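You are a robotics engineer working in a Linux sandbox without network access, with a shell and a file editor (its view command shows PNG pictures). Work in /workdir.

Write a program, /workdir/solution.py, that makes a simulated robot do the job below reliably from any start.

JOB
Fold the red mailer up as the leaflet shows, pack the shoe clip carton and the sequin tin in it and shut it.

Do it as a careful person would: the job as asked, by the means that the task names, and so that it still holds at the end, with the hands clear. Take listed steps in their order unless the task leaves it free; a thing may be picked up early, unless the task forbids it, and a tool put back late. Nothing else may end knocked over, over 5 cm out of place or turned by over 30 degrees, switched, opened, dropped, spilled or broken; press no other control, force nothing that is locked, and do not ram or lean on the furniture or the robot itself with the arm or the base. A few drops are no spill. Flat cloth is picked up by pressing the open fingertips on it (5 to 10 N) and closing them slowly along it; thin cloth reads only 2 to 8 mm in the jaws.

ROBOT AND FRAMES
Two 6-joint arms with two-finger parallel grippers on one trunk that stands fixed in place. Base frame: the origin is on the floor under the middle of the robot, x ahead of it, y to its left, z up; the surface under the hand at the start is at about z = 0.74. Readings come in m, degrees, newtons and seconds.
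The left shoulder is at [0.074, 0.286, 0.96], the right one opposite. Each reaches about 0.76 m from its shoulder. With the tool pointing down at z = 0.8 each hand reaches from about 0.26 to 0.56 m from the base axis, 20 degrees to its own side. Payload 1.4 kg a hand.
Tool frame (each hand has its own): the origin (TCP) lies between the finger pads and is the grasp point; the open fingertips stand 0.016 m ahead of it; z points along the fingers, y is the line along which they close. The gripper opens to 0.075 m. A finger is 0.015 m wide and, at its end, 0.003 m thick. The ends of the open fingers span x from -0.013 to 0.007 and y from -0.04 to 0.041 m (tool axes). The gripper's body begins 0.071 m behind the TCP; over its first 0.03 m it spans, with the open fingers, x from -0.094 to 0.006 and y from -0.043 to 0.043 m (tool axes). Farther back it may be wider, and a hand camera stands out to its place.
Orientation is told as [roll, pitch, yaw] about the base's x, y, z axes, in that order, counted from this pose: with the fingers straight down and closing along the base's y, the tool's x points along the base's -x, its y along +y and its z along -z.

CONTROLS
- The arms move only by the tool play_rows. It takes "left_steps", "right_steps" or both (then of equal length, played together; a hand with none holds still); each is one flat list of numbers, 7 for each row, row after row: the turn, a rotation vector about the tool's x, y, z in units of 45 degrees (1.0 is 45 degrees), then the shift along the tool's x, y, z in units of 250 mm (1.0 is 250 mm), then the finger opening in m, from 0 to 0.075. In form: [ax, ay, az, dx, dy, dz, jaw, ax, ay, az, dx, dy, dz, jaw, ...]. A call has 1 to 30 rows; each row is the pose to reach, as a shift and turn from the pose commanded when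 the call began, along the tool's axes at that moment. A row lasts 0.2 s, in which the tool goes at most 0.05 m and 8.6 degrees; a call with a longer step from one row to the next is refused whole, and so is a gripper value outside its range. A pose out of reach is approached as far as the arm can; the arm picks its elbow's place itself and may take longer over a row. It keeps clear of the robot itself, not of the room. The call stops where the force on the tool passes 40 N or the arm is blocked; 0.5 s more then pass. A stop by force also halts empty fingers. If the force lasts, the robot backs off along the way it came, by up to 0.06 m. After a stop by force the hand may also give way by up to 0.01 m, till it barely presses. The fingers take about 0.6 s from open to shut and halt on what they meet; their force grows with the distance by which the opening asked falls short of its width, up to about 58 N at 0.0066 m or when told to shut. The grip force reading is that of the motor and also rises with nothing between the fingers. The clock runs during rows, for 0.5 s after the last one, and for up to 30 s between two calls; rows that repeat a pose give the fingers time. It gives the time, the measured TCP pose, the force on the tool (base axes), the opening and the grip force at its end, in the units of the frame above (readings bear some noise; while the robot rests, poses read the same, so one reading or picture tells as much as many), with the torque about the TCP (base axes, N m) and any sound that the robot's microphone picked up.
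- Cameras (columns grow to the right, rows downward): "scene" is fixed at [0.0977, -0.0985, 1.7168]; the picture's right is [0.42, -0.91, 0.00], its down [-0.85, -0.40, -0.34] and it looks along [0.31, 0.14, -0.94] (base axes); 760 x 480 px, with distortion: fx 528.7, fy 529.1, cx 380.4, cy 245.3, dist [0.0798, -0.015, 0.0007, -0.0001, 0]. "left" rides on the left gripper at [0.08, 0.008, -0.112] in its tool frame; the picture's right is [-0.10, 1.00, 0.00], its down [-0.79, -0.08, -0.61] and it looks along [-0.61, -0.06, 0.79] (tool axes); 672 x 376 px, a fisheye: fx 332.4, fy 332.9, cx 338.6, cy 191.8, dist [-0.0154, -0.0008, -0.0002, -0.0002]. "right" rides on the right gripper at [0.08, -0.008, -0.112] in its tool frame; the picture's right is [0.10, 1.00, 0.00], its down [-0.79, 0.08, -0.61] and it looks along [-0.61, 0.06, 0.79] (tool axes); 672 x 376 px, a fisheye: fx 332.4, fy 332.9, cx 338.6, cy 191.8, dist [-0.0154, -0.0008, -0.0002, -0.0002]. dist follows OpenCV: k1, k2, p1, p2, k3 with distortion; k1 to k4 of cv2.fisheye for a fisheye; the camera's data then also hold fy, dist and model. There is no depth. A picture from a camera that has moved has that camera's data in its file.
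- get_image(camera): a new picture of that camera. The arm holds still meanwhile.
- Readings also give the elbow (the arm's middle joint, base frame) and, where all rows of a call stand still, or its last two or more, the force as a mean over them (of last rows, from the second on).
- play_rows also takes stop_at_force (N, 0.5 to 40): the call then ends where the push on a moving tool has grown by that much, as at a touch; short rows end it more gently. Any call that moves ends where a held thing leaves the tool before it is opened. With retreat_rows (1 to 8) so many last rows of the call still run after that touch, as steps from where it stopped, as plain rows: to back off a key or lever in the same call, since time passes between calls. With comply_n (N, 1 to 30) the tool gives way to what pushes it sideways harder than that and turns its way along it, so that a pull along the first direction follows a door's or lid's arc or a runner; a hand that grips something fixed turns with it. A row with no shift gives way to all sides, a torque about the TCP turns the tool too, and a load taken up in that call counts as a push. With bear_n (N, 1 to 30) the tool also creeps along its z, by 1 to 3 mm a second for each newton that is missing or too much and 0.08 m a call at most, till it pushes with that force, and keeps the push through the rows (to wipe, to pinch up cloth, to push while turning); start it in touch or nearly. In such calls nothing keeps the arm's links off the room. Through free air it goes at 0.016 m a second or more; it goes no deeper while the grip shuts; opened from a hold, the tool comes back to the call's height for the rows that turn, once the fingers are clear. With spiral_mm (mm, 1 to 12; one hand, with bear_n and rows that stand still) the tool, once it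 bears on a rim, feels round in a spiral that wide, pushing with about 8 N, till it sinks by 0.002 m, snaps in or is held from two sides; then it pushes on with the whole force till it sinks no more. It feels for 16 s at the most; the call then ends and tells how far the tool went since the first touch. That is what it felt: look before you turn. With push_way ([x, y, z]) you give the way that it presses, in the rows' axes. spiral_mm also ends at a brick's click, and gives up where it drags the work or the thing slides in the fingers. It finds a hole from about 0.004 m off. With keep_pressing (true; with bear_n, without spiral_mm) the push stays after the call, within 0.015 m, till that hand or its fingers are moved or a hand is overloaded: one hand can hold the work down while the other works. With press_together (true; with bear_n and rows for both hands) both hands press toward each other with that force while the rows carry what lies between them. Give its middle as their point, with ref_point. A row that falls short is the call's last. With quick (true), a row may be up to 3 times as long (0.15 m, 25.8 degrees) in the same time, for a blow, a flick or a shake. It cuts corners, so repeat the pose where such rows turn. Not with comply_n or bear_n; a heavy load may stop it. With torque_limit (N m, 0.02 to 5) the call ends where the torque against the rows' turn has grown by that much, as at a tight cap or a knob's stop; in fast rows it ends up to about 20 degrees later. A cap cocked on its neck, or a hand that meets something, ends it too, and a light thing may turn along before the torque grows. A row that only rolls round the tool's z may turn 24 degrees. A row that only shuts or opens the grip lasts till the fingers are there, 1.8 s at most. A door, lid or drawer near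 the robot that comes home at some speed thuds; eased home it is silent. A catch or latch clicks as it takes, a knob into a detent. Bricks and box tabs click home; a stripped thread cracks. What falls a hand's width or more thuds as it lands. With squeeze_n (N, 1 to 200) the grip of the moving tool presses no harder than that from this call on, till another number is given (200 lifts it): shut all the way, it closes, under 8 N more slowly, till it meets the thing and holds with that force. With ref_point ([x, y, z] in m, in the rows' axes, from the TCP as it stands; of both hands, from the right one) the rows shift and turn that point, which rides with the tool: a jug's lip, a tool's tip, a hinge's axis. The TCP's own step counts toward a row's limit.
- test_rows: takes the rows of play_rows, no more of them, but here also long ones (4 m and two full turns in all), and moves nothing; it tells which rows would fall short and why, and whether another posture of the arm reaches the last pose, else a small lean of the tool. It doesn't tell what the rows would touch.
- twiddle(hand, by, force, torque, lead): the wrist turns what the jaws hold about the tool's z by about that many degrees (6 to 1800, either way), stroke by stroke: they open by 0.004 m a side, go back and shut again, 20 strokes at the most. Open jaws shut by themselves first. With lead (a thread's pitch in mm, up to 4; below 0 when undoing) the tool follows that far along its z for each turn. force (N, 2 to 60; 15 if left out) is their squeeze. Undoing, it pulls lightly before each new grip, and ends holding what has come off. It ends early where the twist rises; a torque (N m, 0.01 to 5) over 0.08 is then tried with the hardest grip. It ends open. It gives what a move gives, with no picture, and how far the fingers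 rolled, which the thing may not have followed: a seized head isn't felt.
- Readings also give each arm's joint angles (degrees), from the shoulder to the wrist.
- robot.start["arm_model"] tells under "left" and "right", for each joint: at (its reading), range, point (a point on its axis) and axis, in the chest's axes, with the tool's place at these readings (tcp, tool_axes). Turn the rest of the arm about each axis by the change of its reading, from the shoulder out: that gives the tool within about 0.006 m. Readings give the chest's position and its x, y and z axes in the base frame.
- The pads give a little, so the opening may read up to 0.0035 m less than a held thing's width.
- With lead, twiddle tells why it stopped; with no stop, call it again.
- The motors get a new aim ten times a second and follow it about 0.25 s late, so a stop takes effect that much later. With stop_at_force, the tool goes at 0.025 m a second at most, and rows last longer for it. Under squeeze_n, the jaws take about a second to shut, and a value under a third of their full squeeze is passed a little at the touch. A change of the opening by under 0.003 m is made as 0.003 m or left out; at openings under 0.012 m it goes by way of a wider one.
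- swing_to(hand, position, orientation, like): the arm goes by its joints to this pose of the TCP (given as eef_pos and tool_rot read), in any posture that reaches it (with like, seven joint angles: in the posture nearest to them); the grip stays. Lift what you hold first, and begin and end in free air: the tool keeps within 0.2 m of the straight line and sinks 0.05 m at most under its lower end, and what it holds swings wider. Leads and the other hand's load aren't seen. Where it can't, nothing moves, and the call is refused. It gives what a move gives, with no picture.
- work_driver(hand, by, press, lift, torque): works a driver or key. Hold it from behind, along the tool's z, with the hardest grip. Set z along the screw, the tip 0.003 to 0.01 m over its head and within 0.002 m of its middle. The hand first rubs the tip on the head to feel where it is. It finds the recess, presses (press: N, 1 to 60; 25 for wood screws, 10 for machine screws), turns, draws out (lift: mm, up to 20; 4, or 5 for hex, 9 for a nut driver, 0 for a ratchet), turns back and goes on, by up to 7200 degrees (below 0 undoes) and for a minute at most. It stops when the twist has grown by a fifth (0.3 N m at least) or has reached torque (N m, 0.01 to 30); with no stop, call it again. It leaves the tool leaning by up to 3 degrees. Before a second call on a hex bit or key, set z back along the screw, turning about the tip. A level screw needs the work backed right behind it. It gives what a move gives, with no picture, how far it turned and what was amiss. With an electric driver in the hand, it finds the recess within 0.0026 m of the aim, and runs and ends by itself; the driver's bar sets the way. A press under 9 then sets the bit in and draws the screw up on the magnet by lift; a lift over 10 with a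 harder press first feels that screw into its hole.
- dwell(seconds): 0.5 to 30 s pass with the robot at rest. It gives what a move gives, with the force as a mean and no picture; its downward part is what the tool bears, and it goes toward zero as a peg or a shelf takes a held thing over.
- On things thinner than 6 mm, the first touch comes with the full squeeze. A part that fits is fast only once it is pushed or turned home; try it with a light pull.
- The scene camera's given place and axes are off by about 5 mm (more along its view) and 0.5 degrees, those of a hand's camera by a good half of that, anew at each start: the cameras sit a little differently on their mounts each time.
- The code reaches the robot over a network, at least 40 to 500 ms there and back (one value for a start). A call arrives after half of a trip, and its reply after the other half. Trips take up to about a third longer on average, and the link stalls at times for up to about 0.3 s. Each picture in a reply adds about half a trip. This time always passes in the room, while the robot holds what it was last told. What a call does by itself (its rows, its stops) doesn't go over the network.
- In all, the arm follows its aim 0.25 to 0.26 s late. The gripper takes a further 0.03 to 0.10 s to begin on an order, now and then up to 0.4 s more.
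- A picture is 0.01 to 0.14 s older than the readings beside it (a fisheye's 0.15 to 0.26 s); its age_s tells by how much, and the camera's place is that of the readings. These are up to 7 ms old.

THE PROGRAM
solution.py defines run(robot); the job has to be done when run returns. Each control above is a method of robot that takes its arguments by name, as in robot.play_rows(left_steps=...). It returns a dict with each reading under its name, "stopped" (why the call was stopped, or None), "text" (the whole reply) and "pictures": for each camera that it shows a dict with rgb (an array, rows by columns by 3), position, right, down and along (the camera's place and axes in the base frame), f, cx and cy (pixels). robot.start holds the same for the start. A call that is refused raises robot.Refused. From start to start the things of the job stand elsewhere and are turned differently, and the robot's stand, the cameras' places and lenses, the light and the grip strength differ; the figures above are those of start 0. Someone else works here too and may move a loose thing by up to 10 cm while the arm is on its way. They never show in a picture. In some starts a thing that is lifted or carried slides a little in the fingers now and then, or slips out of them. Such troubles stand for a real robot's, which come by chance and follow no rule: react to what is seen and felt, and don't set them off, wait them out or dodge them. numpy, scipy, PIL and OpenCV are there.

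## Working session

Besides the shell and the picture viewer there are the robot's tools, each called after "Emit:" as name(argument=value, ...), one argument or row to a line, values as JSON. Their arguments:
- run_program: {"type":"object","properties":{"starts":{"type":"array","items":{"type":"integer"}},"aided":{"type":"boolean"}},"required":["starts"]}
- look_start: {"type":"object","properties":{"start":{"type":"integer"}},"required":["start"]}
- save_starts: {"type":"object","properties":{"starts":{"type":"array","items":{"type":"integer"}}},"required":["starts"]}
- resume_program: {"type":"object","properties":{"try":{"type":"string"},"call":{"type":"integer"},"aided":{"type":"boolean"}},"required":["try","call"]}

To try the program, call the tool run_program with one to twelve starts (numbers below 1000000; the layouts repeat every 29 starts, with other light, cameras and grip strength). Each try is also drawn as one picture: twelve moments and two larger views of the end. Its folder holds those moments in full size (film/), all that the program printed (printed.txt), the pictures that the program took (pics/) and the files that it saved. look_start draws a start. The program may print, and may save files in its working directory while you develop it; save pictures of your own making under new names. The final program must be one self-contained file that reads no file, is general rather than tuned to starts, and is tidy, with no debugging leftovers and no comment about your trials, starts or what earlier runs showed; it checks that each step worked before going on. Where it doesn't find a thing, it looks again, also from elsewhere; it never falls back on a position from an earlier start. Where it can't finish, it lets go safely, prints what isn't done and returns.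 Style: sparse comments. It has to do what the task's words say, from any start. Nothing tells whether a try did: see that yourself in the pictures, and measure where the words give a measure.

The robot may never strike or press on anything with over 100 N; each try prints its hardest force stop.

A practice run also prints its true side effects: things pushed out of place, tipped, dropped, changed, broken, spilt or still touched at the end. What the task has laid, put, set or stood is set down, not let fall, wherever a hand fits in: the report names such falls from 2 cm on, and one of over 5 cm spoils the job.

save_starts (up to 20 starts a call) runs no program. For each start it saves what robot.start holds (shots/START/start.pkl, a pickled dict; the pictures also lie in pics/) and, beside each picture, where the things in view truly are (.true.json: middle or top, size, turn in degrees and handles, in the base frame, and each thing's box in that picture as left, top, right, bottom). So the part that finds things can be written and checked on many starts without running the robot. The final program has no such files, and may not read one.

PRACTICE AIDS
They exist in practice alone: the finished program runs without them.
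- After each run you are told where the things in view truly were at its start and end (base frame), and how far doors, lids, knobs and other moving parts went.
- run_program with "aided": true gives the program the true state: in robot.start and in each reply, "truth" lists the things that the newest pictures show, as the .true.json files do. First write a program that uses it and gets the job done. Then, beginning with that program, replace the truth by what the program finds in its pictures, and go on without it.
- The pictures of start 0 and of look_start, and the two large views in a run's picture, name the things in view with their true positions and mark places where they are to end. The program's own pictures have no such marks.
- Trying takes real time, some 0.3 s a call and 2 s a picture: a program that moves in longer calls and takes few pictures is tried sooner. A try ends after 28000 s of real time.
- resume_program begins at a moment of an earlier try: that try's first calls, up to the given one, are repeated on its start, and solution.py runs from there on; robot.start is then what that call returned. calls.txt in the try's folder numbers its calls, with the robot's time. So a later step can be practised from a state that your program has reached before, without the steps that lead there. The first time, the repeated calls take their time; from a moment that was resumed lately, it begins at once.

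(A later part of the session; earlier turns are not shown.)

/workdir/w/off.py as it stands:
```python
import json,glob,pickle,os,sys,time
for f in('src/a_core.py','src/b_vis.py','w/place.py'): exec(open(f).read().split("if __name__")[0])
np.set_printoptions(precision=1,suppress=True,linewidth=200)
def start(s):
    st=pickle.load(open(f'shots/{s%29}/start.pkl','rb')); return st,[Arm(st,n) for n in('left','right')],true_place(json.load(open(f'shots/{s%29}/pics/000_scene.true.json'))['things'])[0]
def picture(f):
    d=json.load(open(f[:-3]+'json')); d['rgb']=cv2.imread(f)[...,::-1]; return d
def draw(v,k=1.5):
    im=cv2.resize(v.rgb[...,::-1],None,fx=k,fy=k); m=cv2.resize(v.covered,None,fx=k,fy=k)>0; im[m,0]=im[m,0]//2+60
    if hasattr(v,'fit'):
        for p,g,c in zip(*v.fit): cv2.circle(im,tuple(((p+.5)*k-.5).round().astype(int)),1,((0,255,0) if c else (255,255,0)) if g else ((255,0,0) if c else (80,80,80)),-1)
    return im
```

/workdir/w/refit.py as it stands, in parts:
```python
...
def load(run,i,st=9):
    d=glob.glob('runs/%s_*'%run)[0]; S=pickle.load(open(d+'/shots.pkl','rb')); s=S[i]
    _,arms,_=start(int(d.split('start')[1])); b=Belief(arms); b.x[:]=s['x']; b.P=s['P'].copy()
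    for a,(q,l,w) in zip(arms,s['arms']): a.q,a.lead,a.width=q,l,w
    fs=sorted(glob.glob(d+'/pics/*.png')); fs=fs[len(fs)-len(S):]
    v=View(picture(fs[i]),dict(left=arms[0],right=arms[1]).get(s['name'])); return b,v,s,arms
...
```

```bash
cd /workdir; cat w/dry.py w/d13.py; cat w/e35.py; cat old/v1/x_dev.py | head -120; ls old/v1 runs | head -90
```

```text
exec(open('w/des.py').read().replace('def aimed','def aimed_'))
for f in('src/c_job.py','src/d_fold.py','src/x_dev.py'): exec(open(f).read())
Top=Dev.__mro__[1]
class Dry(Top):
    def __init__(g,place,lim=8,**A):
        g.arms=g.L,g.R=g.left,g.right=L,R; g.belief=Belief(g.arms); g.belief.place[:]=place; g.belief.angles[:]=ang(**A); g.lim=lim; g.c={}; g.heard=''; g.pend=None
        for a in g.arms:
            a.errors=np.zeros(23); w=g.world(a,To(STATION,hand(-10,0,35))); a.aim=w.p,w.R; a.q=a.inverse(w.p,w.R,Q0)[0]; a.jaw=a.width=75; a.load=np.zeros(6); g.c[a]=caps(a,a.q,75)
    def look(g,*a): pass
    def wait(g,*a): pass
    def settle(g,*a,**k): pass
    def demand(g,*a): pass
    def sweep(g,arm,shape,stops,*a,**k):
        for t in stops[1:]:
            w,T,A=shape(t); g.expect(arm,A); g.check({arm:[(*g.full(arm,w),)]},'  sweep%d'%t,True)
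    def full(g,a,w): w=g.world(a,w); return w.p,w.R,w.jaw,w.load
    def move(g,paths,step=30,hold=0,**k):
        f=sys._getframe(1)
        while f.f_code.co_name in('go',): f=f.f_back
        g.check(g.sample(paths,15),'%s:%d'%(f.f_code.co_name,f.f_lineno)); return True
    def check(g,rows,tag,contact=False):
        W={a:{} for a in rows}; n=len(next(iter(rows.values())))
        def worst(a,k,v,lim,extra=''):
            if v<lim and v<W[a].get(k,(1e9,))[0]: W[a][k]=(v,'%s%.0f%s'%(k,v,extra)+('@%s'%ii(g.aim(a).p) if n>1 else ''))
        for i in range(n):
            for a in rows:
                p,Rt,a.jaw,a.load=rows[a][i]; a.aim=p,Rt; a.width=a.jaw; q,m=a.inverse(p,Rt,a.q,.02)
                if m>1 and contact: q,m=a.inverse(p,Rt,Q0,.02)
                a.q=q; q2=q+a.torques(q,a.load)/STIFFNESS
                mar=np.degrees(np.minimum(np.minimum(q,q2)-a.limits[:,0],a.limits[:,1]-np.maximum(q,q2)))
                worst(a,'MISS',-m,-1); worst(a,'J',mar.min(),14,'(%d)'%(mar.argmin()+1)); worst(a,'body',body(a,q),25); worst(a,'defl',-np.degrees(np.abs(q2-q)).max(),-15)
                wr=a.forward(q)[3]; worst(a,'ext',np.linalg.norm(wr[2]-wr[1])+np.linalg.norm(wr[3]-wr[2])-np.linalg.norm(wr[3]-wr[1]),50)
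                g.c[a]=caps(a,a.inverse(p-a.side*Y*10,rot(X,a.side*4.5)@Rt,q,-.05)[0],a.jaw)
            for a in rows:
                p,Rt=a.aim; c=cloud(p,Rt,a.jaw,a.side); gp=gap(g.c[a],g.c[g.other(a)]); worst(a,'gap',gp[0],25,gp[1])
                near_=(p-c)@Rt[:,2]<=22
                for k,v in touch(c[~near_],g.belief.place,g.belief.angles).items(): worst(a,ab(k) if k not in('base','table','lid') else k,v,g.lim)
                if not contact:
                    for k,v in touch(c[near_],g.belief.place,g.belief.angles).items():
                        if k not in('base','table'): worst(a,'tip-'+ab(k),v,3)
        for a in rows:
            if W[a]: print(tag,a.name[0],' '.join(v[1] for v in W[a].values()))
exec(open('w/dry.py').read())
g=Dry((390,0,15)); g.front_wall(); g.back_wall(); g.carry(g.L,(415,0,0)); g.hold_floor(g.R); g.ear(g.L,'back'); g.ear(g.L,'front'); g.go({g.R:g.leave(g.R)}); g.park()
def rod(lean,bearing): return stance(bearing-90,lean,bearing)
def against(name,point,R,A,crease,force=0,jaw=0,gap=0,side=-1):
    poses=unfold((0,0,0),A); Rp,t=poses[name]; t=t-TABLE*Z; pan=PANELS[name]; n=side*Rp[:,2]; p=Rp@np.r_[point,side*CARD/2]+t
    f=np.linspace(0,1,60)[:,None,None]
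    pts=np.concatenate([(h[:4]*(1-f)+h[4:8]*f).reshape(-1,3) for h in hand_hulls(p,R,jaw,1)[3:]])
    l=(pts-t)@Rp; ins=(l@pan.normals.T<(pan.outline*pan.normals).sum(1)).all(1)
    d=(CARD/2-side*l[ins,2]).max() if ins.any() else 0
    Rc,tc=poses[crease]; c=PANELS[crease]; way=np.cross(Rc@c.axis,p-tc+TABLE*Z-Rc@c.pivot); r=np.linalg.norm(way)
    return To(p+n*(d+gap),R,jaw,-side*force*way/r**2),Rp
def ear_shape(wall,A,e0):
    k=1 if wall=='back' else -1; name='left %s ear'%wall
    def shape(e):
        B=np.array(A); B[CREASES.index(name)]=e
        R=rod(np.interp(e,[60,140],[55,60]),np.interp(e,[30,140],[92,128]) if k>0 else np.interp(e,[0,110],[108,122]))
        return against(name,(k*66,85+np.interp(e,[60,130],[36,36])),R,B,name,np.interp(e,[e0,e0+15,e0+35,80],[0,100,100,75]))
    return shape
def ears(g,a,b):
    H=hand(-90,0,25); g.go({b:[To(V(0,110,110),H,45)]+press(0,50,H,14,h=70,jaw=45),a:[To(V(40,215,90),rod(50,95),0)]},hold=1); sync(g); g.show('held',b)
    for wall in'back','front':
        A=g.robot.now(); e0=A[CREASES.index('%s %s ear'%(a.name,wall))]; s=ear_shape(wall,A,e0); w,T=s(e0); w.load*=0; w.p-=8*T[:,2]
        g.go({a:[To(w.p-60*w.R[:,2],w.R)]}); g.go({a:[w]},10); g.show('at',a)
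        g.along(a,s,[e0,30,60,90,120,145],limit=1); g.wait(2); g.show('w',a)
        g.go({a:lslack(s,130,110,90,70)+[To(slack(s,70).p-60*slack(s,70).R[:,2])]},14); g.show('off')
    g.move({b:lift_off(b,70)}); park(g); g.look(None,0); g.show('ears done')
def run(robot):
    g=Dev(robot); L,R=g.arms; sync(g)
    drag(g,(415,0,0),170,hand(-90,0,15)); park(g); g.sight(L,R,None)
    ears(g,L,R)


import re, pickle, os, sys, time, copy
np.set_printoptions(precision=1, suppress=True, linewidth=220)
def ab(n): return ''.join(w[0] for w in n.split()) if ' ' in n else n[:2]
TRUE={n:'red mailer '+(n+' wall' if n in('front','back') or n.endswith(('outer','inner')) else n.replace('top','wall top').replace('wing','lid wing').replace('tuck','tuck flap')) for n in CREASES}
class Spy:
    def __init__(s,robot):
        s._r=robot; s.start=robot.start; s.Refused=robot.Refused; s.truth={}; s.fresh=[]; s.n=0; s.clock=0; s.take(robot.start); s.shots=[]
    def take(s,r):
        s.clock=r.get('clock',s.clock)
        if 'truth' in r:
            for t in r['truth']: s.truth[t['name']]=t
            s.fresh=[t['name'] for t in r['truth']]
        return r
    def __getattr__(s,k):
        def f(**a):
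            s.n+=1; return s.take(getattr(s._r,k)(**a))
        return f
    def place(s):
        m=s.truth['red mailer']; return np.array([m['centre'][0]*1e3,m['centre'][1]*1e3,m['yaw']+90])
    def now(s): return np.array([s.truth[TRUE[n]]['now'] if TRUE[n] in s.truth else 0 for n in CREASES])
    def angles(s):
        if 'red mailer' not in s.truth: return ''
        m=s.truth['red mailer']; z=m['centre'][2]*1e3-741
        return ' '.join('%s%s%.0f'%(ab(n),'=' if TRUE[n] in s.fresh else '~',a) for n,a in zip(CREASES,s.now()) if abs(a)>1.5)+' box(%.0f %.0f %.0f)'%tuple(s.place())+(' z%.0f t%s'%(z,m.get('tilt')) if z>1.5 or m.get('tilt') else '')
class Dev(Rig):
    def __init__(g,robot):
        g.resumed=robot.start['clock']>0
        if g.resumed: g.restore(Spy(robot))
        else: Rig.__init__(g,Spy(robot)); g.b=Belief(g.arms); g.L,g.R=g.arms
    def save(g):
        pickle.dump(dict(arms=[a.__dict__ for a in g.arms],x=g.b.x,P=g.b.P,truth=g.robot.truth,n=g.robot.n,clock=g.robot.clock),open('state_%d.pkl'%g.robot.n,'wb'))
    def restore(g,spy):
        import base64; s=pickle.loads(base64.b64decode(STATE)); g.robot=spy; spy.n=s['n']; spy.truth={**s['truth'],**spy.truth}; g.heard=''
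        g.left,g.right=g.L,g.R=g.arms=[Arm.__new__(Arm) for _ in 'lr']
        for a,d in zip(g.arms,s['arms']): a.__dict__.update(d); a.slack=a.slack*np.ones((2,1))
        g.b=Belief(g.arms); g.b.x[:]=s['x']; g.b.P=s['P']
        if abs(s['clock']-spy.clock)>2: print('CLOCK',s['clock'],spy.clock)
    def P(g,u,v,z): return np.r_[g.b.place[:2],TABLE]+rot(Z,g.b.place[2])@[u,v,z]
    def O(g,*a): return rot(Z,g.b.place[2])@stance(*a)
    def F(g,*f): return rot(Z,g.b.place[2])@np.array(f,float)
    def local(g,p): return rot(Z,-g.b.place[2])@(p-g.P(0,0,0))
    def look(g,arm=None,fit=True):
        name=arm.name if arm else 'scene'; v=View(g.robot.get_image(camera=name)['pictures'][name],arm)
        g.robot.shots.append(dict(n=g.robot.n,name=name,x=g.b.x.copy(),P=g.b.P.copy(),arms=[(a.q,a.lead,a.width) for a in g.arms],truth=copy.deepcopy(g.robot.truth),fresh=g.robot.fresh,now=g.robot.now()))
        pickle.dump(g.robot.shots,open('shots.pkl','wb'))
        if fit: return g.b.update(v).sum(1)
    def cheat(g,moved=2):
        g.b.reset(g.b.ANGLES,g.robot.now(),1); g.b.P[g.b.PLACE,g.b.PLACE]+=np.diag([moved,moved,moved/2])**2
    def show(g,tag,*arms):
        t='#%d %s'%(g.robot.n,tag)
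        for a in arms: t+=' |%s%s e%s'%(a.name[0],g.local(a.aim[0]).round().astype(int),(g.local(a.pose()[0])-g.local(a.aim[0])).round().astype(int))+(' MISS%.0f'%a.miss if getattr(a,'miss',0)>1 else '')
        print(t,'|',g.robot.angles(),re.sub(r'stops so far: \d+, the hardest at \d+ N','',g.heard)[:150]); g.heard=''; g.save()
    def setup(g):
        g.b.reset(g.b.PLACE,g.robot.place(),[5,5,1.5]); P,O=g.P,g.O
        for a in g.arms: g.anchor(a)
        for u,v,z,yaw,lean,tw in((20,130,120,0,10,90),(60,120,90,30,35,110),(-20,110,60,-30,45,80),(-40,135,70,-85,5,90),(40,130,50,-10,25,170)):
            g.move({a:[To(P(u,a.side*v,z+10),O(a.side*yaw,lean,a.side*tw),OPEN),To(P(u,a.side*v,z),step=5)] for a in g.arms},hold=2)
            for a in g.arms: g.learn(a); g.look(a)
        g.show('setup %s'%g.b.place)
    def pry(g,pin,bearing,yaw,phi,w,N=18,jaw=None,out=0):
        e=g.F(np.cos(np.radians(bearing)),np.sin(np.radians(bearing)),0); T=rot(np.cross(e,Z),phi); d=w/2*T@e; f=-N*Z
        return To(g.P(*pin,2.7+6*abs(np.sin(np.radians(out))))+d,T@rot(e,out)@g.O(yaw,0,0),jaw,np.r_[f,np.cross(-d,f)*(0.2 if phi<0 else 1)])
    def strain(g,a):
        J=np.array([a.torques(a.q,np.r_[e,0,0,0]) for e in np.eye(3)]).T
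        d=(a.sent-a.q-a.band()); w=1/(a.slack[0]*STIFFNESS+50)
        return rot(Z,-g.b.place[2])@np.linalg.lstsq(J*w[:,None],d*STIFFNESS*w,rcond=None)[0]
    def prise(g,a,pin,bearing,yaw,phi,N=16,sq=8):
        roll=lambda phi,w,**k:g.pry(pin,bearing,yaw,phi,w,N=np.interp(phi,[15,40],[N,10]),**k); w=roll(-2,75)
        g.move({a:[To(w.p+40*Z,w.R,75),To(w.p+8*Z,step=8),To(w.p,step=4),w]},hold=1)
        g.move({a:[roll(-2,71,jaw=0)]},hold=5,squeeze_n=sq); g.show('sq w%.1f g%.1f'%(a.width,a.grip),a)
        for f in np.arange(phi%12 or 12,phi+1,12):
            g.move({a:[roll(f,a.width)]},8); g.show('r%d w%.1f g%.1f'%(f,a.width,a.grip),a)
        g.move({a:[To(jaw=75),To(load=0*Z),To(a.aim[0]-40*a.aim[1][:,2],step=15)]},squeeze_n=200); g.show('off',a)
    def onto(g,name,point,R,ang,crease,force=0,side=-1,jaw=0,extra=0*Z,gap=0):
        poses=unfold(g.b.place,ang); Rp,t=poses[name]; pan=PANELS[name]; n=side*Rp[:,2]; p=Rp@np.r_[point,side*CARD/2]+t
        f=np.linspace(0,1,60)[:,None,None]; pts=[]
        for h in hand_hulls(p,R,jaw,1)[3:]: pts+=[(h[:4]*(1-f)+h[4:8]*f).reshape(-1,3)]
        l=(np.concatenate(pts)-t)@Rp; ins=(l@pan.normals.T<(pan.outline*pan.normals).sum(1)).all(1)
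        d=(CARD/2-side*l[ins,2]).max() if ins.any() else 0
        Rc,tc=poses[crease]; c=PANELS[crease]; way=np.cross(Rc@c.axis,p-tc-Rc@c.pivot); way/=np.linalg.norm(way)
        return To(p+n*(d+gap),R,jaw,-side*force*way+g.F(*extra))
    def sweep(g,a,shape,stops,step=10,limit=3,gain=.7,tag='',extra=0*Z,also=()):
        for t0,t1 in zip(stops,stops[1:]):
            path=[]
            for t in np.linspace(t0,t1,int(abs(t1-t0)//8)+2)[1:]:
                w,T=shape(t); w.load[:3]+=T@extra; path.append(w)
            g.move({a:path},step)
            extra=np.clip(extra+gain*T.T@a.lacking(),-limit,limit); g.show('%s%d x%s F%s'%(tag,t1,extra,T.T@g.F(*g.strain(a))),a,*also)
        return extra
    def hold(g,u,v,R,N,h=30,jaw=0): return [To(g.P(u,v,h),R,jaw),To(g.P(u,v,10),step=8),To(g.P(u,v,3),step=4),To(load=-N*Z/2),To(load=-N*Z)]
def ang(base=None,**k):
    a=np.zeros(16) if base is None else np.array(base,float)
    for n,v in k.items(): a[[ab(c) for c in CREASES].index(n)]=v
    return a
def tilt(yaw,back,out): return rot(Y,-back)@rot(X,out)@stance(yaw)
def slack(shape,t):
    w=shape(t)[0]; w.load*=0; return w
def hand(yaw,back=0,out=0): return rot(Y,-back)@rot(X,-out)@stance(yaw)
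def own(g,a,w):
    M=np.diag([1.,a.side,1.]); B=rot(Z,g.b.place[2])@M
    return To(None if w.p is None else g.P(0,0,0)+B@w.p,None if w.R is None else B@w.R@M,w.jaw,None if w.load is None else np.r_[B@w.load[:3],a.side*B@w.load[3:]],w.step)
def mine(g,a,p): return g.local(p)*[1,a.side,1]
def go(g,paths,*x,**k): return g.move({a:[g.own(a,w) for w in p] for a,p in paths.items()},*x,**k)
def run_along(g,a,shape,stops,step=10,limit=2,gain=.7,tag='',also=(),extra=0*Z):
    def mapped(t):
        w,T=shape(t); return g.own(a,w),rot(Z,g.b.place[2])@np.diag([1.,a.side,1.])@T
    return g.sweep(a,mapped,stops,step,limit,gain,tag,extra,also)
Dev.own,Dev.go,Dev.mine,Dev.along=own,go,mine,run_along
def V(*x): return np.array(x,float)
def press(u,v,R,N,h=30,jaw=0): return [To(V(u,v,h),R,jaw),To(V(u,v,10),step=8),To(V(u,v,3),step=4),To(load=-N*Z/2),To(load=-N*Z)]
def table(rows,t):
    K=np.array(rows,float); return [np.interp(t,K[:,0],k) for k in K.T[1:]]
def sd(x): return np.sin(np.radians(x))
def cd(x): return np.cos(np.radians(x))
def sight(g,*arms,moved=3):
    b=g.b; b.reset(b.ANGLES,g.robot.now(),2); b.P[b.PLACE,b.PLACE]+=np.diag([moved,moved,moved/3])**2
    r=[g.look(a) for a in arms]; g.off=b.place-g.robot.place(); print('sight',*r,'off',g.off,'ang',np.abs(b.angles-g.robot.now()).max().round(1))
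Dev.sight=sight
old/v1:
a_core.py
b_vis.py
chk.py
x_dev.py
y_steps.py

runs:
003_start0
004_start9
005_start27
005_start9
006_start27
007_start27
008_start27
009_start27
010_start27
011_start9
012_start3
012_start9
013_start27
014_start9
015_start27
015_start9
016_start9
017_start9
018_start9
019_start9
020_start9
021_start9
022_start9
023_start9
024_start9
025_start9
026_start9
027_start9
028_start9
029_start9
030_start9
031_start9
032_start9
033_start9
034_start9
035_start9
036_start9
037_start9
038_start9
039_start9
040_start9
041_start9
042_start9
043_start9
044_start9
045_start9
046_start9
047_start9
048_start9
049_start9
050_start9
051_start9
052_start9
```

View /workdir/start0/pics/000_scene.png

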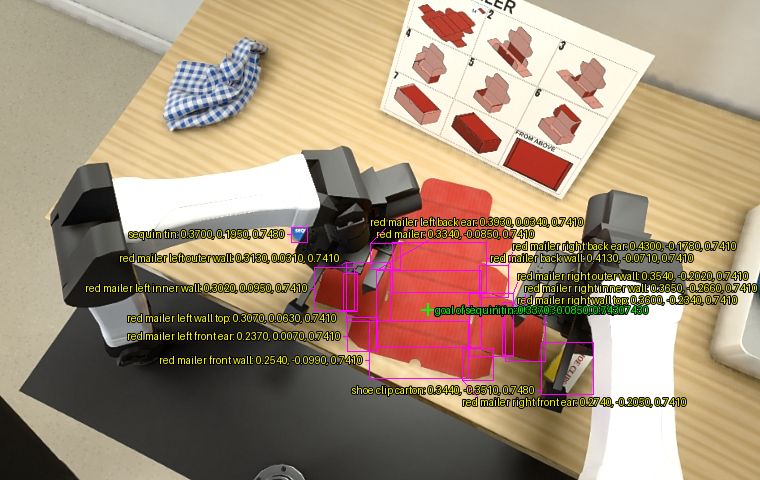

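```bash
cd /workdir; cat w/des.py; cat old/v1/y_steps.py | cut -c1-330; cat w/e33.py w/e34.py | cut -c1-300
```

```text
exec(open('w/off.py').read())
st,(L,R),_=start(27)
def frames(a,q):
    p,Rt,ax,pt=a.forward(q); s=a.side; fw=s*ax[4]
    F=[(p,Rt*[1,s,1]),(pt[5],np.c_[fw,np.cross(-Rt[:,2],fw)*s,-Rt[:,2]]),(pt[3],np.c_[fw,ax[3]*s,np.cross(fw,ax[3])])]
    d=pt[3]-pt[2]; d/=np.linalg.norm(d); F.append((pt[2],np.c_[d,ax[3]*s,np.cross(d,ax[3])]))
    return F
C0=[('fing',0,1,[4,1,-3],[0,12,-70],4),('slope',0,1,[-2,1,-4],[-68,10,-62],4),('rackA',0,2,[-4,34,-86],[-84,34,-86],10),('rackB',0,0,[-3,-33,-86],[-3,33,-86],10),('rackC',0,0,[-84,-33,-86],[-84,33,-86],10),
('motor',0,0,[-44,0,-115],[-44,0,-170],29),('cam',0,0,[82,2,-137],[82,10,-137],16),('stalk',0,0,[0,0,-132],[70,6,-132],9),
('l5',1,0,[1,5,35],[42,6,31],34),('l4',2,0,[79,-2,-85],[78,0,-55],26),('l4b',2,0,[5,-11,-5],[-20,22,20],38),('l4c',2,0,[0,0,0],[63,10,-15],18),('fore',3,0,[17,-30,45],[230,10,15],30)]
def caps(a,q,jaw):
    F=frames(a,q); o=[]
    for n,f,k,p0,p1,r in C0:
        for s in((1,-1) if k else (1,)):
            o.append((n,*[F[f][0]+F[f][1]@(np.multiply(p,[1,s,1])+Y*jaw/2*s*(k==1)) for p in(p0,p1)],r))
    return [x[0] for x in o],*[np.array([x[i] for x in o]) for i in(1,2,3)]
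def seg(a,b,c,d):
    u,v,w=b-a,d-c,a-c; A_=(u*u).sum(-1)+1e-6;B_=(u*v).sum(-1);C_=(v*v).sum(-1)+1e-6;D_=(u*w).sum(-1);E_=(v*w).sum(-1)
    s=np.clip((B_*E_-C_*D_)/(A_*C_-B_*B_+1e-3),0,1); t=np.clip((B_*s+E_)/C_,0,1); s=np.clip((B_*t-D_)/A_,0,1)
    return np.linalg.norm(w+s[...,None]*u-t[...,None]*v,axis=-1)
def gap(c1,c2):
    n,a,b,r=c1; m,c,d,s=c2; D=seg(a[:,None],b[:,None],c[None],d[None])-r[:,None]-s; k=D.argmin()
    return D.min(),n[k//len(m)]+'/'+m[k%len(m)]
Q0=np.radians([30,40,90,40,80,0])
def ik(a,place,uvz,s,q=Q0):
    B=rot(Z,place[2]); Rt=B@(stance(*s) if len(np.shape(s))==1 else s); p=np.r_[place[:2],TABLE]+B@np.array(uvz,float)
    q,m=a.inverse(p,Rt,q,.02)
    return q,(np.degrees(np.minimum(q-a.limits[:,0],a.limits[:,1]-q).min()) if m<1 else -m),p,Rt
def cloud(p,Rt,jaw,side):
    o=[]
    for k,h in enumerate(hand_hulls(p,Rt,jaw,side)):
        if k==2: hs=[h[:8],h[8:]]
        elif k>2: hs=[h[:8],h[4:]]
        else: hs=[h]
        for h in hs:
            f=np.linspace(0,1,7)[:,None,None,None]; i,j=np.triu_indices(len(h),1)
            o.append((h[i]*f[:,0]+h[j]*(1-f[:,0])).reshape(-1,3))
    return np.concatenate(o)
def angles(**k):
    a=np.zeros(16)
    for n,v in k.items():
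        for i,c in enumerate(CREASES):
            w=c.split(); ab=''.join(x[0] for x in w)
            if n in(c,ab) and (len(w)>1 or n==c) or (len(w)>1 and n==w[-1]): a[i]=v
    return a
def touch(pts,place,ang):
    out={}
    for n,(Rp,t) in unfold(place,ang).items():
        P=PANELS[n]; l=(pts-t)@Rp; e=np.maximum((l@P.normals.T-(P.outline*P.normals).sum(1)).max(1),0)
        out[n]=(np.hypot(e,np.maximum(np.abs(l[:,2])-CARD/2,0))).min()
    out['table']=pts[:,2].min()-TABLE
    return out
def near(pts,place,ang,lim=15): return {k:round(float(v)) for k,v in touch(pts,place,ang).items() if v<lim}
def body(a,q):
    nm,A,B,r=caps(a,q,0); pts=np.r_[A[:-1],B]; rr=np.r_[r[:-1],r]
    return (pts[:,0]-rr-np.where(np.abs(pts[:,1])<140,188,174)).min()
def aimed(d,n):
    z=np.array(d,float)/np.linalg.norm(d); y=n-(n@z)*z; y/=np.linalg.norm(y); return np.c_[np.cross(y,z),y,z]
def nmax(a,q): return np.radians(18)/np.abs(a.torques(q,np.r_[0,0,-1.,0,0,0])/STIFFNESS).max()
def park(g,*arms):
    g.move({a:[To(g.P(0,a.side*200,130),g.O(0,35,a.side*100),75)] for a in arms or g.arms},hold=1)
def lift_off(a,by=12): return [To(load=0*Z),To(a.aim[0]-by*a.aim[1][:,2],step=10)]
def prise(g,a,pin,bearing,yaw,rolls,N=20,sq=24,keep=False,high=60,up=50,wait=0,out=0):
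    roll=lambda phi,w,**k:g.pry(pin,bearing,yaw,phi,w,N=N,out=out,**k); w=roll(-2,75)
    g.move({a:[To(w.p+high*Z,w.R,75),To(w.p+30*Z,step=10)]},hold=2); g.sight(a); w=roll(-2,75)
    g.move({a:[To(w.p+7*Z,w.R)]},6); g.settle(a); g.show('over',a)
    g.move({a:[To(w.p,step=4),w]},hold=1); g.show('down %s'%log(a.pose()[1]@a.aim[1].T),a)
    g.move({a:[roll(-2,71,jaw=0)]},hold=5,squeeze_n=sq); s='w%.1f'%a.width; w0=None
    for f in rolls:
        w=roll(f,a.width); w.p+=(71-a.width)/2*g.F(np.cos(np.radians(bearing)),np.sin(np.radians(bearing)),0)
        g.move({a:[w]},6); s+=' %.1f/%.0f'%(a.width,a.grip)
    if wait: g.wait(wait)
    g.show('prise '+s,a); assert a.width>35
    if not keep: let_go(g,a,up)
def let_go(g,a,up=50):
    g.move({a:[To(load=a.load/4),To(jaw=min(75,a.width+6),load=0*Z),To(),To(a.aim[0]-up*a.aim[1][:,2],step=15)]})
def back_wall(g):
    L,R=g.arms; P,O=g.P,g.O; B=rot(Z,g.b.place[2])
    K=np.array([(0,100,-62,70,-122,0,0),(20,102,-60,72,-115,20,0),(45,104,-58,72,-102,45,0),(70,104,-58,70,-92,70,0),(90,104,-58,67,-90,88,0),(130,104,-55,62,-90,110,10)],float)
    def lift(t):
        _,r,v,lean,tw,roll,k=[np.interp(t,K[:,0],k) for k in K.T]; T=B@rot(Y,-t)
        Rt=aimed(O(0,lean,tw)[:,2],(B@rot(Y,-roll))[:,2]); p=P(51.5,v,1.35)+T@[r,0,-1.35]; p[2]=max(p[2],TABLE+3.3)
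        return To(p+37.5*Rt[:,1],Rt,75,np.interp(t,[0,12,30,70],[0,380,380,270])/r*T@[-np.tan(np.radians(k)),0,1]),T
    w=lift(0)[0]; out=w.p-62*np.r_[w.R[:2,2],0]
    g.move({R:[To(out+40*Z,w.R,75),To(out+Z,step=8)]},hold=1)
    prise(g,L,(36.5,95),0,-90,[6],sq=17,keep=True)
    g.move({R:[To(w.p+Z)]},14,hold=1); g.show('under w%.1f'%L.width,R)
    let_go(g,L,40)
    H=O(-110,45,118)
    g.move({L:[To(P(-24,56,45),H,0)]+g.hold(-24,56,H,16)},hold=1); g.show('held',L)
    g.sweep(R,lift,[0,15,35,60,90,120],limit=1.5)
    g.move({R:[slack(lift,t) for t in(108,92,76,56)]},16)
    g.move({R:[To(R.aim[0]-85*R.aim[1][:,2])]})
    def push(t):
        T=B@rot(Y,-t); k=np.interp(t,[80,120],[0,20]); r=np.interp(t,[105,128],[100,54])
        return To(P(51.5,np.interp(t,[42,70],[-60,-35]),1.35)+T@[r,0,-7],O(np.interp(t,[42,90],[-12,8]),np.interp(t,[70,160],[68,52]),np.interp(t,[42,90],[-102,-82])),0,260*np.clip((t-64)/58,0,1)/r*T@[-np.tan(np.radians(k)),0,1]),T
    w=slack(push,42); H=O(-90,38,90)
    g.move({R:[To(R.aim[0]-[0,20,0],jaw=0),To(w.p-85*w.R[:,2],w.R)],L:lift_off(L)+[To(P(0,190,50),H,75)]+g.hold(0,190,H,18,jaw=75)},hold=1)
    g.move({R:[w]},16); g.show('in',R)
    g.sweep(R,push,[42,75,105,128,142,150,152],limit=2); g.wait(4); g.show('w')
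    g.move({R:[slack(push,t) for t in(140,128,115,105,90,75)]},16)
    g.move({R:[To(R.aim[0]+g.F(0,-110,40))],L:lift_off(L,30)}); park(g); g.look(None,0); g.show('back done')
def sync(g):
    if not hasattr(g,'off'): g.off=np.array([2.,-8.8,-.1])
    g.b.place[:]=g.robot.place()+g.off
def drag(g,goal,v=118,H=stance(0,15,90)):
    goal=np.array(goal,float)
    def at(place,a,z): return To(np.r_[place[:2],TABLE]+rot(Z,place[2])@[0,a.side*v,z],rot(Z,place[2])@np.diag([1,a.side,1])@H@np.diag([1,a.side,1]),0)
    p0=g.b.place.copy()
    g.move({a:[at(p0,a,40),To(at(p0,a,8).p,step=10),To(at(p0,a,3).p,step=4),To(load=-6*Z)] for a in g.arms},hold=1)
    aim=p0.copy()
    for i in range(3):
        sync(g); d=goal-g.b.place
        if np.abs(d).max()<2: break
        n=int(abs(d[2])//8)+1; ps=[aim+d*(k+1)/n for k in range(n)]; aim=ps[-1]
        g.move({a:[at(p,a,3) for p in ps] for a in g.arms},10,hold=1); g.show('drag',*g.arms)
    g.move({a:lift_off(a,40) for a in g.arms}); sync(g); g.show('dragged')
def front_wall(g,rest):
    L,R=g.arms; P,O=g.P,g.O; B=rot(Z,g.b.place[2]); Rt=B@tilt(92,27,42)
    def front(t):
        T=B@rot(Y,t); r=np.interp(t,[70,100],[58.5,47]); over=np.interp(t,[70,100],[13,0]); v=-55
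        M=np.interp(t,[rest,36,70],[0,380,270]); k=np.interp(t,[20,60,100,150],[35,10,0,-20])
        e=P(-51.5,v,1.35)+T@[-r,0,-1.35]; over=min(over,(e[2]-TABLE-11)/-Rt[2,2])
        return To(e+over*Rt[:,2]-25*Rt[:,1],Rt,50,M/r*T@[np.tan(np.radians(k)),0,1]),T
    w=slack(front,rest); H=B@tilt(-30,-16,-38)
    g.move({R:[To(P(-90,-150,110),Rt,50),To(w.p+g.F(-12,0,60)),To(w.p+g.F(-12,0,8),step=10)],L:[To(P(0,80,100),H,0),To(P(12,15,50))]}); 
    g.move({L:g.hold(12,15,H,20)},hold=1); sync(g); w=slack(front,rest)
    g.move({R:[To(w.p+g.F(-8,0,0))]},4,hold=1); g.show('ready',R,L)
    g.move({R:[w]},4); g.show('under',R)
    g.sweep(R,front,[rest,25,38,55,78,102,125,142,150],limit=2,also=[L]); g.wait(4); g.look(None,0); g.show('w')
    g.move({R:[slack(front,t) for t in(140,120,100,75)]},12); g.show('rest',R)
    g.move({R:[To(R.aim[0]-60*Rt[:,2])],L:lift_off(L)+[To(L.aim[0]+g.F(0,50,90))]}); park(g); g.look(None,0); g.show('front done')
def slant(T,beta,toe): return T@[-cd(toe)*sd(beta),-cd(toe)*cd(beta),sd(toe)]
def lift(t):
    r,v,beta,toe,M,k=table([(0,100,62,-32,-20,0,0),(12,101,61,-22,-22,380,0),(30,103,59,-6,-23,380,0),(45,104,58,7,-19,340,0),(70,104,58,20,-6,270,0),(90,104,58,24,4,270,0),(120,100,58,22,14,270,8)],t)
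    T=rot(Y,-t); R=aimed(slant(T,beta,toe),-rot(Y,-min(t,70+(t-70)*.7))[:,2])
    p=V(51.5,v,1.35)+T@[r,0,-1.35]; p[2]=max(p[2],3.3)
    return To(p-37.5*R[:,1],R,75,M/r*T@[-np.tan(np.radians(k)),0,1]),T
def shove(t):
    r,v,beta,toe,M,k=table([(52,100,58,27,0,0,0),(66,100,55,25,2,0,0),(90,85,50,25,10,110,5),(120,56,45,25,26,265,18),(140,52,45,18,38,400,18),(150,52,45,14,42,480,15)],t)
    T=rot(Y,-t); z=slant(T,beta,toe); R=aimed(z,np.cross(z,T[:,2]))
    return To(V(51.5,v,1.35)+T@[r,0,-1.35]-6*R[:,0],R,0,M/r*T@[-np.tan(np.radians(k)),0,1]),T
def lslack(shape,*ts): return [slack(shape,t) for t in ts]
def back_wall(g,a,b):
    w=slack(lift,0); out=w.p-62*np.r_[w.R[:2,2],0]
    g.go({a:[To(out+40*Z,w.R,75),To(out+3*Z,step=8)]},hold=1)
    prise(g,b,(37.5,92*b.side),0,-90*b.side,[6],sq=17,keep=True,out=-22*b.side)
    g.go({a:[To(w.p+2*Z)]},14,hold=1); g.show('under w%.1f'%b.width,a)
    let_go(g,b,60); H=hand(-95,0,28)
    g.go({b:[To(V(6,75,70),H,0)]+press(6,62,H,20)},hold=1); g.show('held',b)
    g.along(a,lift,[0,15,35,60,80],limit=1.5)
    g.go({a:lslack(lift,70,55,42)},16); H=hand(-90,0,30); g.show('rest',a)
    g.move({b:lift_off(b,20)}); sync(g)
    g.go({b:[To(V(4,110,75)),To(V(0,190,50),H,75)]+press(0,190,H,18,jaw=75)},hold=1); g.show('held',b)
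    def again(t):
        w,T=lift(t); w.load*=np.clip((t-40)/40,0,1); return w,T
    g.along(a,again,[42,62,80,100,120],limit=1.5)
    g.go({a:lslack(lift,108,92,76,62)},16); g.show('rest',a); sync(g)
    g.move({a:[To(a.aim[0]-90*a.aim[1][:,2])]})
    w=slack(shove,g.robot.now()[1]-7)
    g.go({a:[To(g.mine(a,a.aim[0])+20*Y,jaw=0),To(w.p-90*w.R[:,2],w.R)]},hold=1)
    g.go({a:[w]},16); g.show('in',a)
    g.along(a,shove,[55,85,108,128,140,146],limit=2); g.wait(3); g.show('w')
    g.go({a:lslack(shove,135,120,105,90,72)},16)
    g.move({a:[To(a.aim[0]-100*a.aim[1][:,2])],b:lift_off(b,30)}); park(g); g.look(None,0); g.show('back done')
def run(robot):
    g=Dev(robot); L,R=g.arms; sync(g)
    front_wall(g,g.robot.now()[0])
def slant(T,beta,toe): return T@[-cd(toe)*sd(beta),-cd(toe)*cd(beta),sd(toe)]
def lift(t):
    r,v,beta,toe,M,k=table([(0,100,62,-32,-20,0,0),(12,101,61,-22,-22,380,0),(30,103,59,-6,-23,380,0),(45,104,58,7,-19,340,0),(70,104,58,20,-6,270,0),(90,104,58,24,4,270,0),(120,100,58,22,14,270,8)],t)
    T=rot(Y,-t); R=aimed(slant(T,beta,toe),-rot(Y,-min(t,70+(t-70)*.7))[:,2])
    p=V(51.5,v,1.35)+T@[r,0,-1.35]; p[2]=max(p[2],3.3)
    return To(p-37.5*R[:,1],R,75,M/r*T@[-np.tan(np.radians(k)),0,1]),T
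def shove(t):
    r,v,beta,toe,M,k=table([(52,100,58,27,0,0,0),(66,100,55,25,2,0,0),(90,85,50,25,10,110,5),(120,56,45,25,26,265,18),(140,52,45,18,38,400,18),(150,52,45,14,42,480,15)],t)
    T=rot(Y,-t); z=slant(T,beta,toe); R=aimed(z,np.cross(z,T[:,2]))
    return To(V(51.5,v,1.35)+T@[r,0,-1.35]-6*R[:,0],R,0,M/r*T@[-np.tan(np.radians(k)),0,1]),T
def lslack(shape,*ts): return [slack(shape,t) for t in ts]
def back_wall(g,a,b):
    w=slack(lift,0); out=w.p-62*np.r_[w.R[:2,2],0]
    g.go({a:[To(out+40*Z,w.R,75),To(out+3*Z,step=8)]},hold=1)
    prise(g,b,(37.5,92*b.side),0,-90*b.side,[6],sq=17,keep=True,out=-22*b.side)
    g.go({a:[To(w.p+2*Z)]},14,hold=1); g.show('under w%.1f'%b.width,a)
    let_go(g,b,60); H=hand(-95,0,28)
    g.go({b:[To(V(6,75,70),H,0)]+press(6,62,H,20)},hold=1); g.show('held',b)
    g.along(a,lift,[0,15,35,60,80],limit=1.5)
    g.go({a:lslack(lift,70,55,42)},16); H=hand(-90,0,30); g.show('rest',a)
    g.move({b:lift_off(b,20)}); sync(g)
    g.go({b:[To(V(4,110,75)),To(V(0,190,50),H,75)]+press(0,190,H,18,jaw=75)},hold=1); g.show('held',b)
    def again(t):
        w,T=lift(t); w.load*=np.clip((t-40)/40,0,1); return w,T
    g.along(a,again,[42,62,80,100,120],limit=1.5)
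    g.go({a:lslack(lift,108,92,76,62)},16); g.show('rest',a); sync(g)
    g.move({a:[To(a.aim[0]-90*a.aim[1][:,2])]})
    w=slack(shove,g.robot.now()[1]-7)
    g.go({a:[To(g.mine(a,a.aim[0])+20*Y,jaw=0),To(w.p-90*w.R[:,2],w.R)]},hold=1)
    g.go({a:[w]},16); g.show('in',a)
    g.along(a,shove,[55,85,108,128,140,146],limit=2); g.wait(3); g.show('w')
    g.go({a:lslack(shove,135,120,105,90,72)},16)
    g.move({a:[To(a.aim[0]-100*a.aim[1][:,2])],b:lift_off(b,30)}); park(g); g.look(None,0); g.show('back done')
def run(robot):
    g=Dev(robot); L,R=g.arms; sync(g)
    back_wall(g,L,R)
```

```bash
cd /workdir; cat w/off.py; python - <<'E'
import json,glob,numpy as np
o={}
for i in range(29):
    t=json.load(open(glob.glob(f'shots/{i}/pics/*scene*.true.json')[0]))
    t=t if isinstance(t,list) else t.get('things',t)
    for x in t:
        if not x['name'].startswith('red mailer '): o.setdefault(x['name'],[]).append(x)
for k,v in o.items():
    c=np.array([x.get('centre') or x.get('top') or x.get('middle') for x in v]); print(k,len(v),c.min(0),c.max(0),v[0].get('size'))
E
```

```text
import json,glob,pickle,os,sys,time
for f in('src/a_core.py','src/b_vis.py','w/place.py'): exec(open(f).read().split("if __name__")[0])
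np.set_printoptions(precision=1,suppress=True,linewidth=200)
def start(s):
    st=pickle.load(open(f'shots/{s%29}/start.pkl','rb')); return st,[Arm(st,n) for n in('left','right')],true_place(json.load(open(f'shots/{s%29}/pics/000_scene.true.json'))['things'])[0]
def picture(f):
    d=json.load(open(f[:-3]+'json')); d['rgb']=cv2.imread(f)[...,::-1]; return d
def draw(v,k=1.5):
    im=cv2.resize(v.rgb[...,::-1],None,fx=k,fy=k); m=cv2.resize(v.covered,None,fx=k,fy=k)>0; im[m,0]=im[m,0]//2+60
    if hasattr(v,'fit'):
        for p,g,c in zip(*v.fit): cv2.circle(im,tuple(((p+.5)*k-.5).round().astype(int)),1,((0,255,0) if c else (255,255,0)) if g else ((255,0,0) if c else (80,80,80)),-1)
    return im
red mailer 29 [ 0.305 -0.153  0.741] [0.487 0.121 0.741] [0.176, 0.103, 0.003]
shoe clip carton 29 [ 0.344 -0.505  0.748] [ 0.569 -0.22   0.748] [0.095, 0.048, 0.017]
sequin tin 29 [0.37  0.175 0.748] [0.552 0.408 0.748] [0.053, 0.053, 0.017]
napkin 4 [0.69  0.461 0.756] [0.691 0.611 0.756] None
laundry tub 1 [ 0.67  -0.542  0.785] [ 0.67  -0.542  0.785] [0.32, 0.26, 0.09]
blue t-shirt 1 [ 0.68  -0.545  0.776] [ 0.68  -0.545  0.776] None
```

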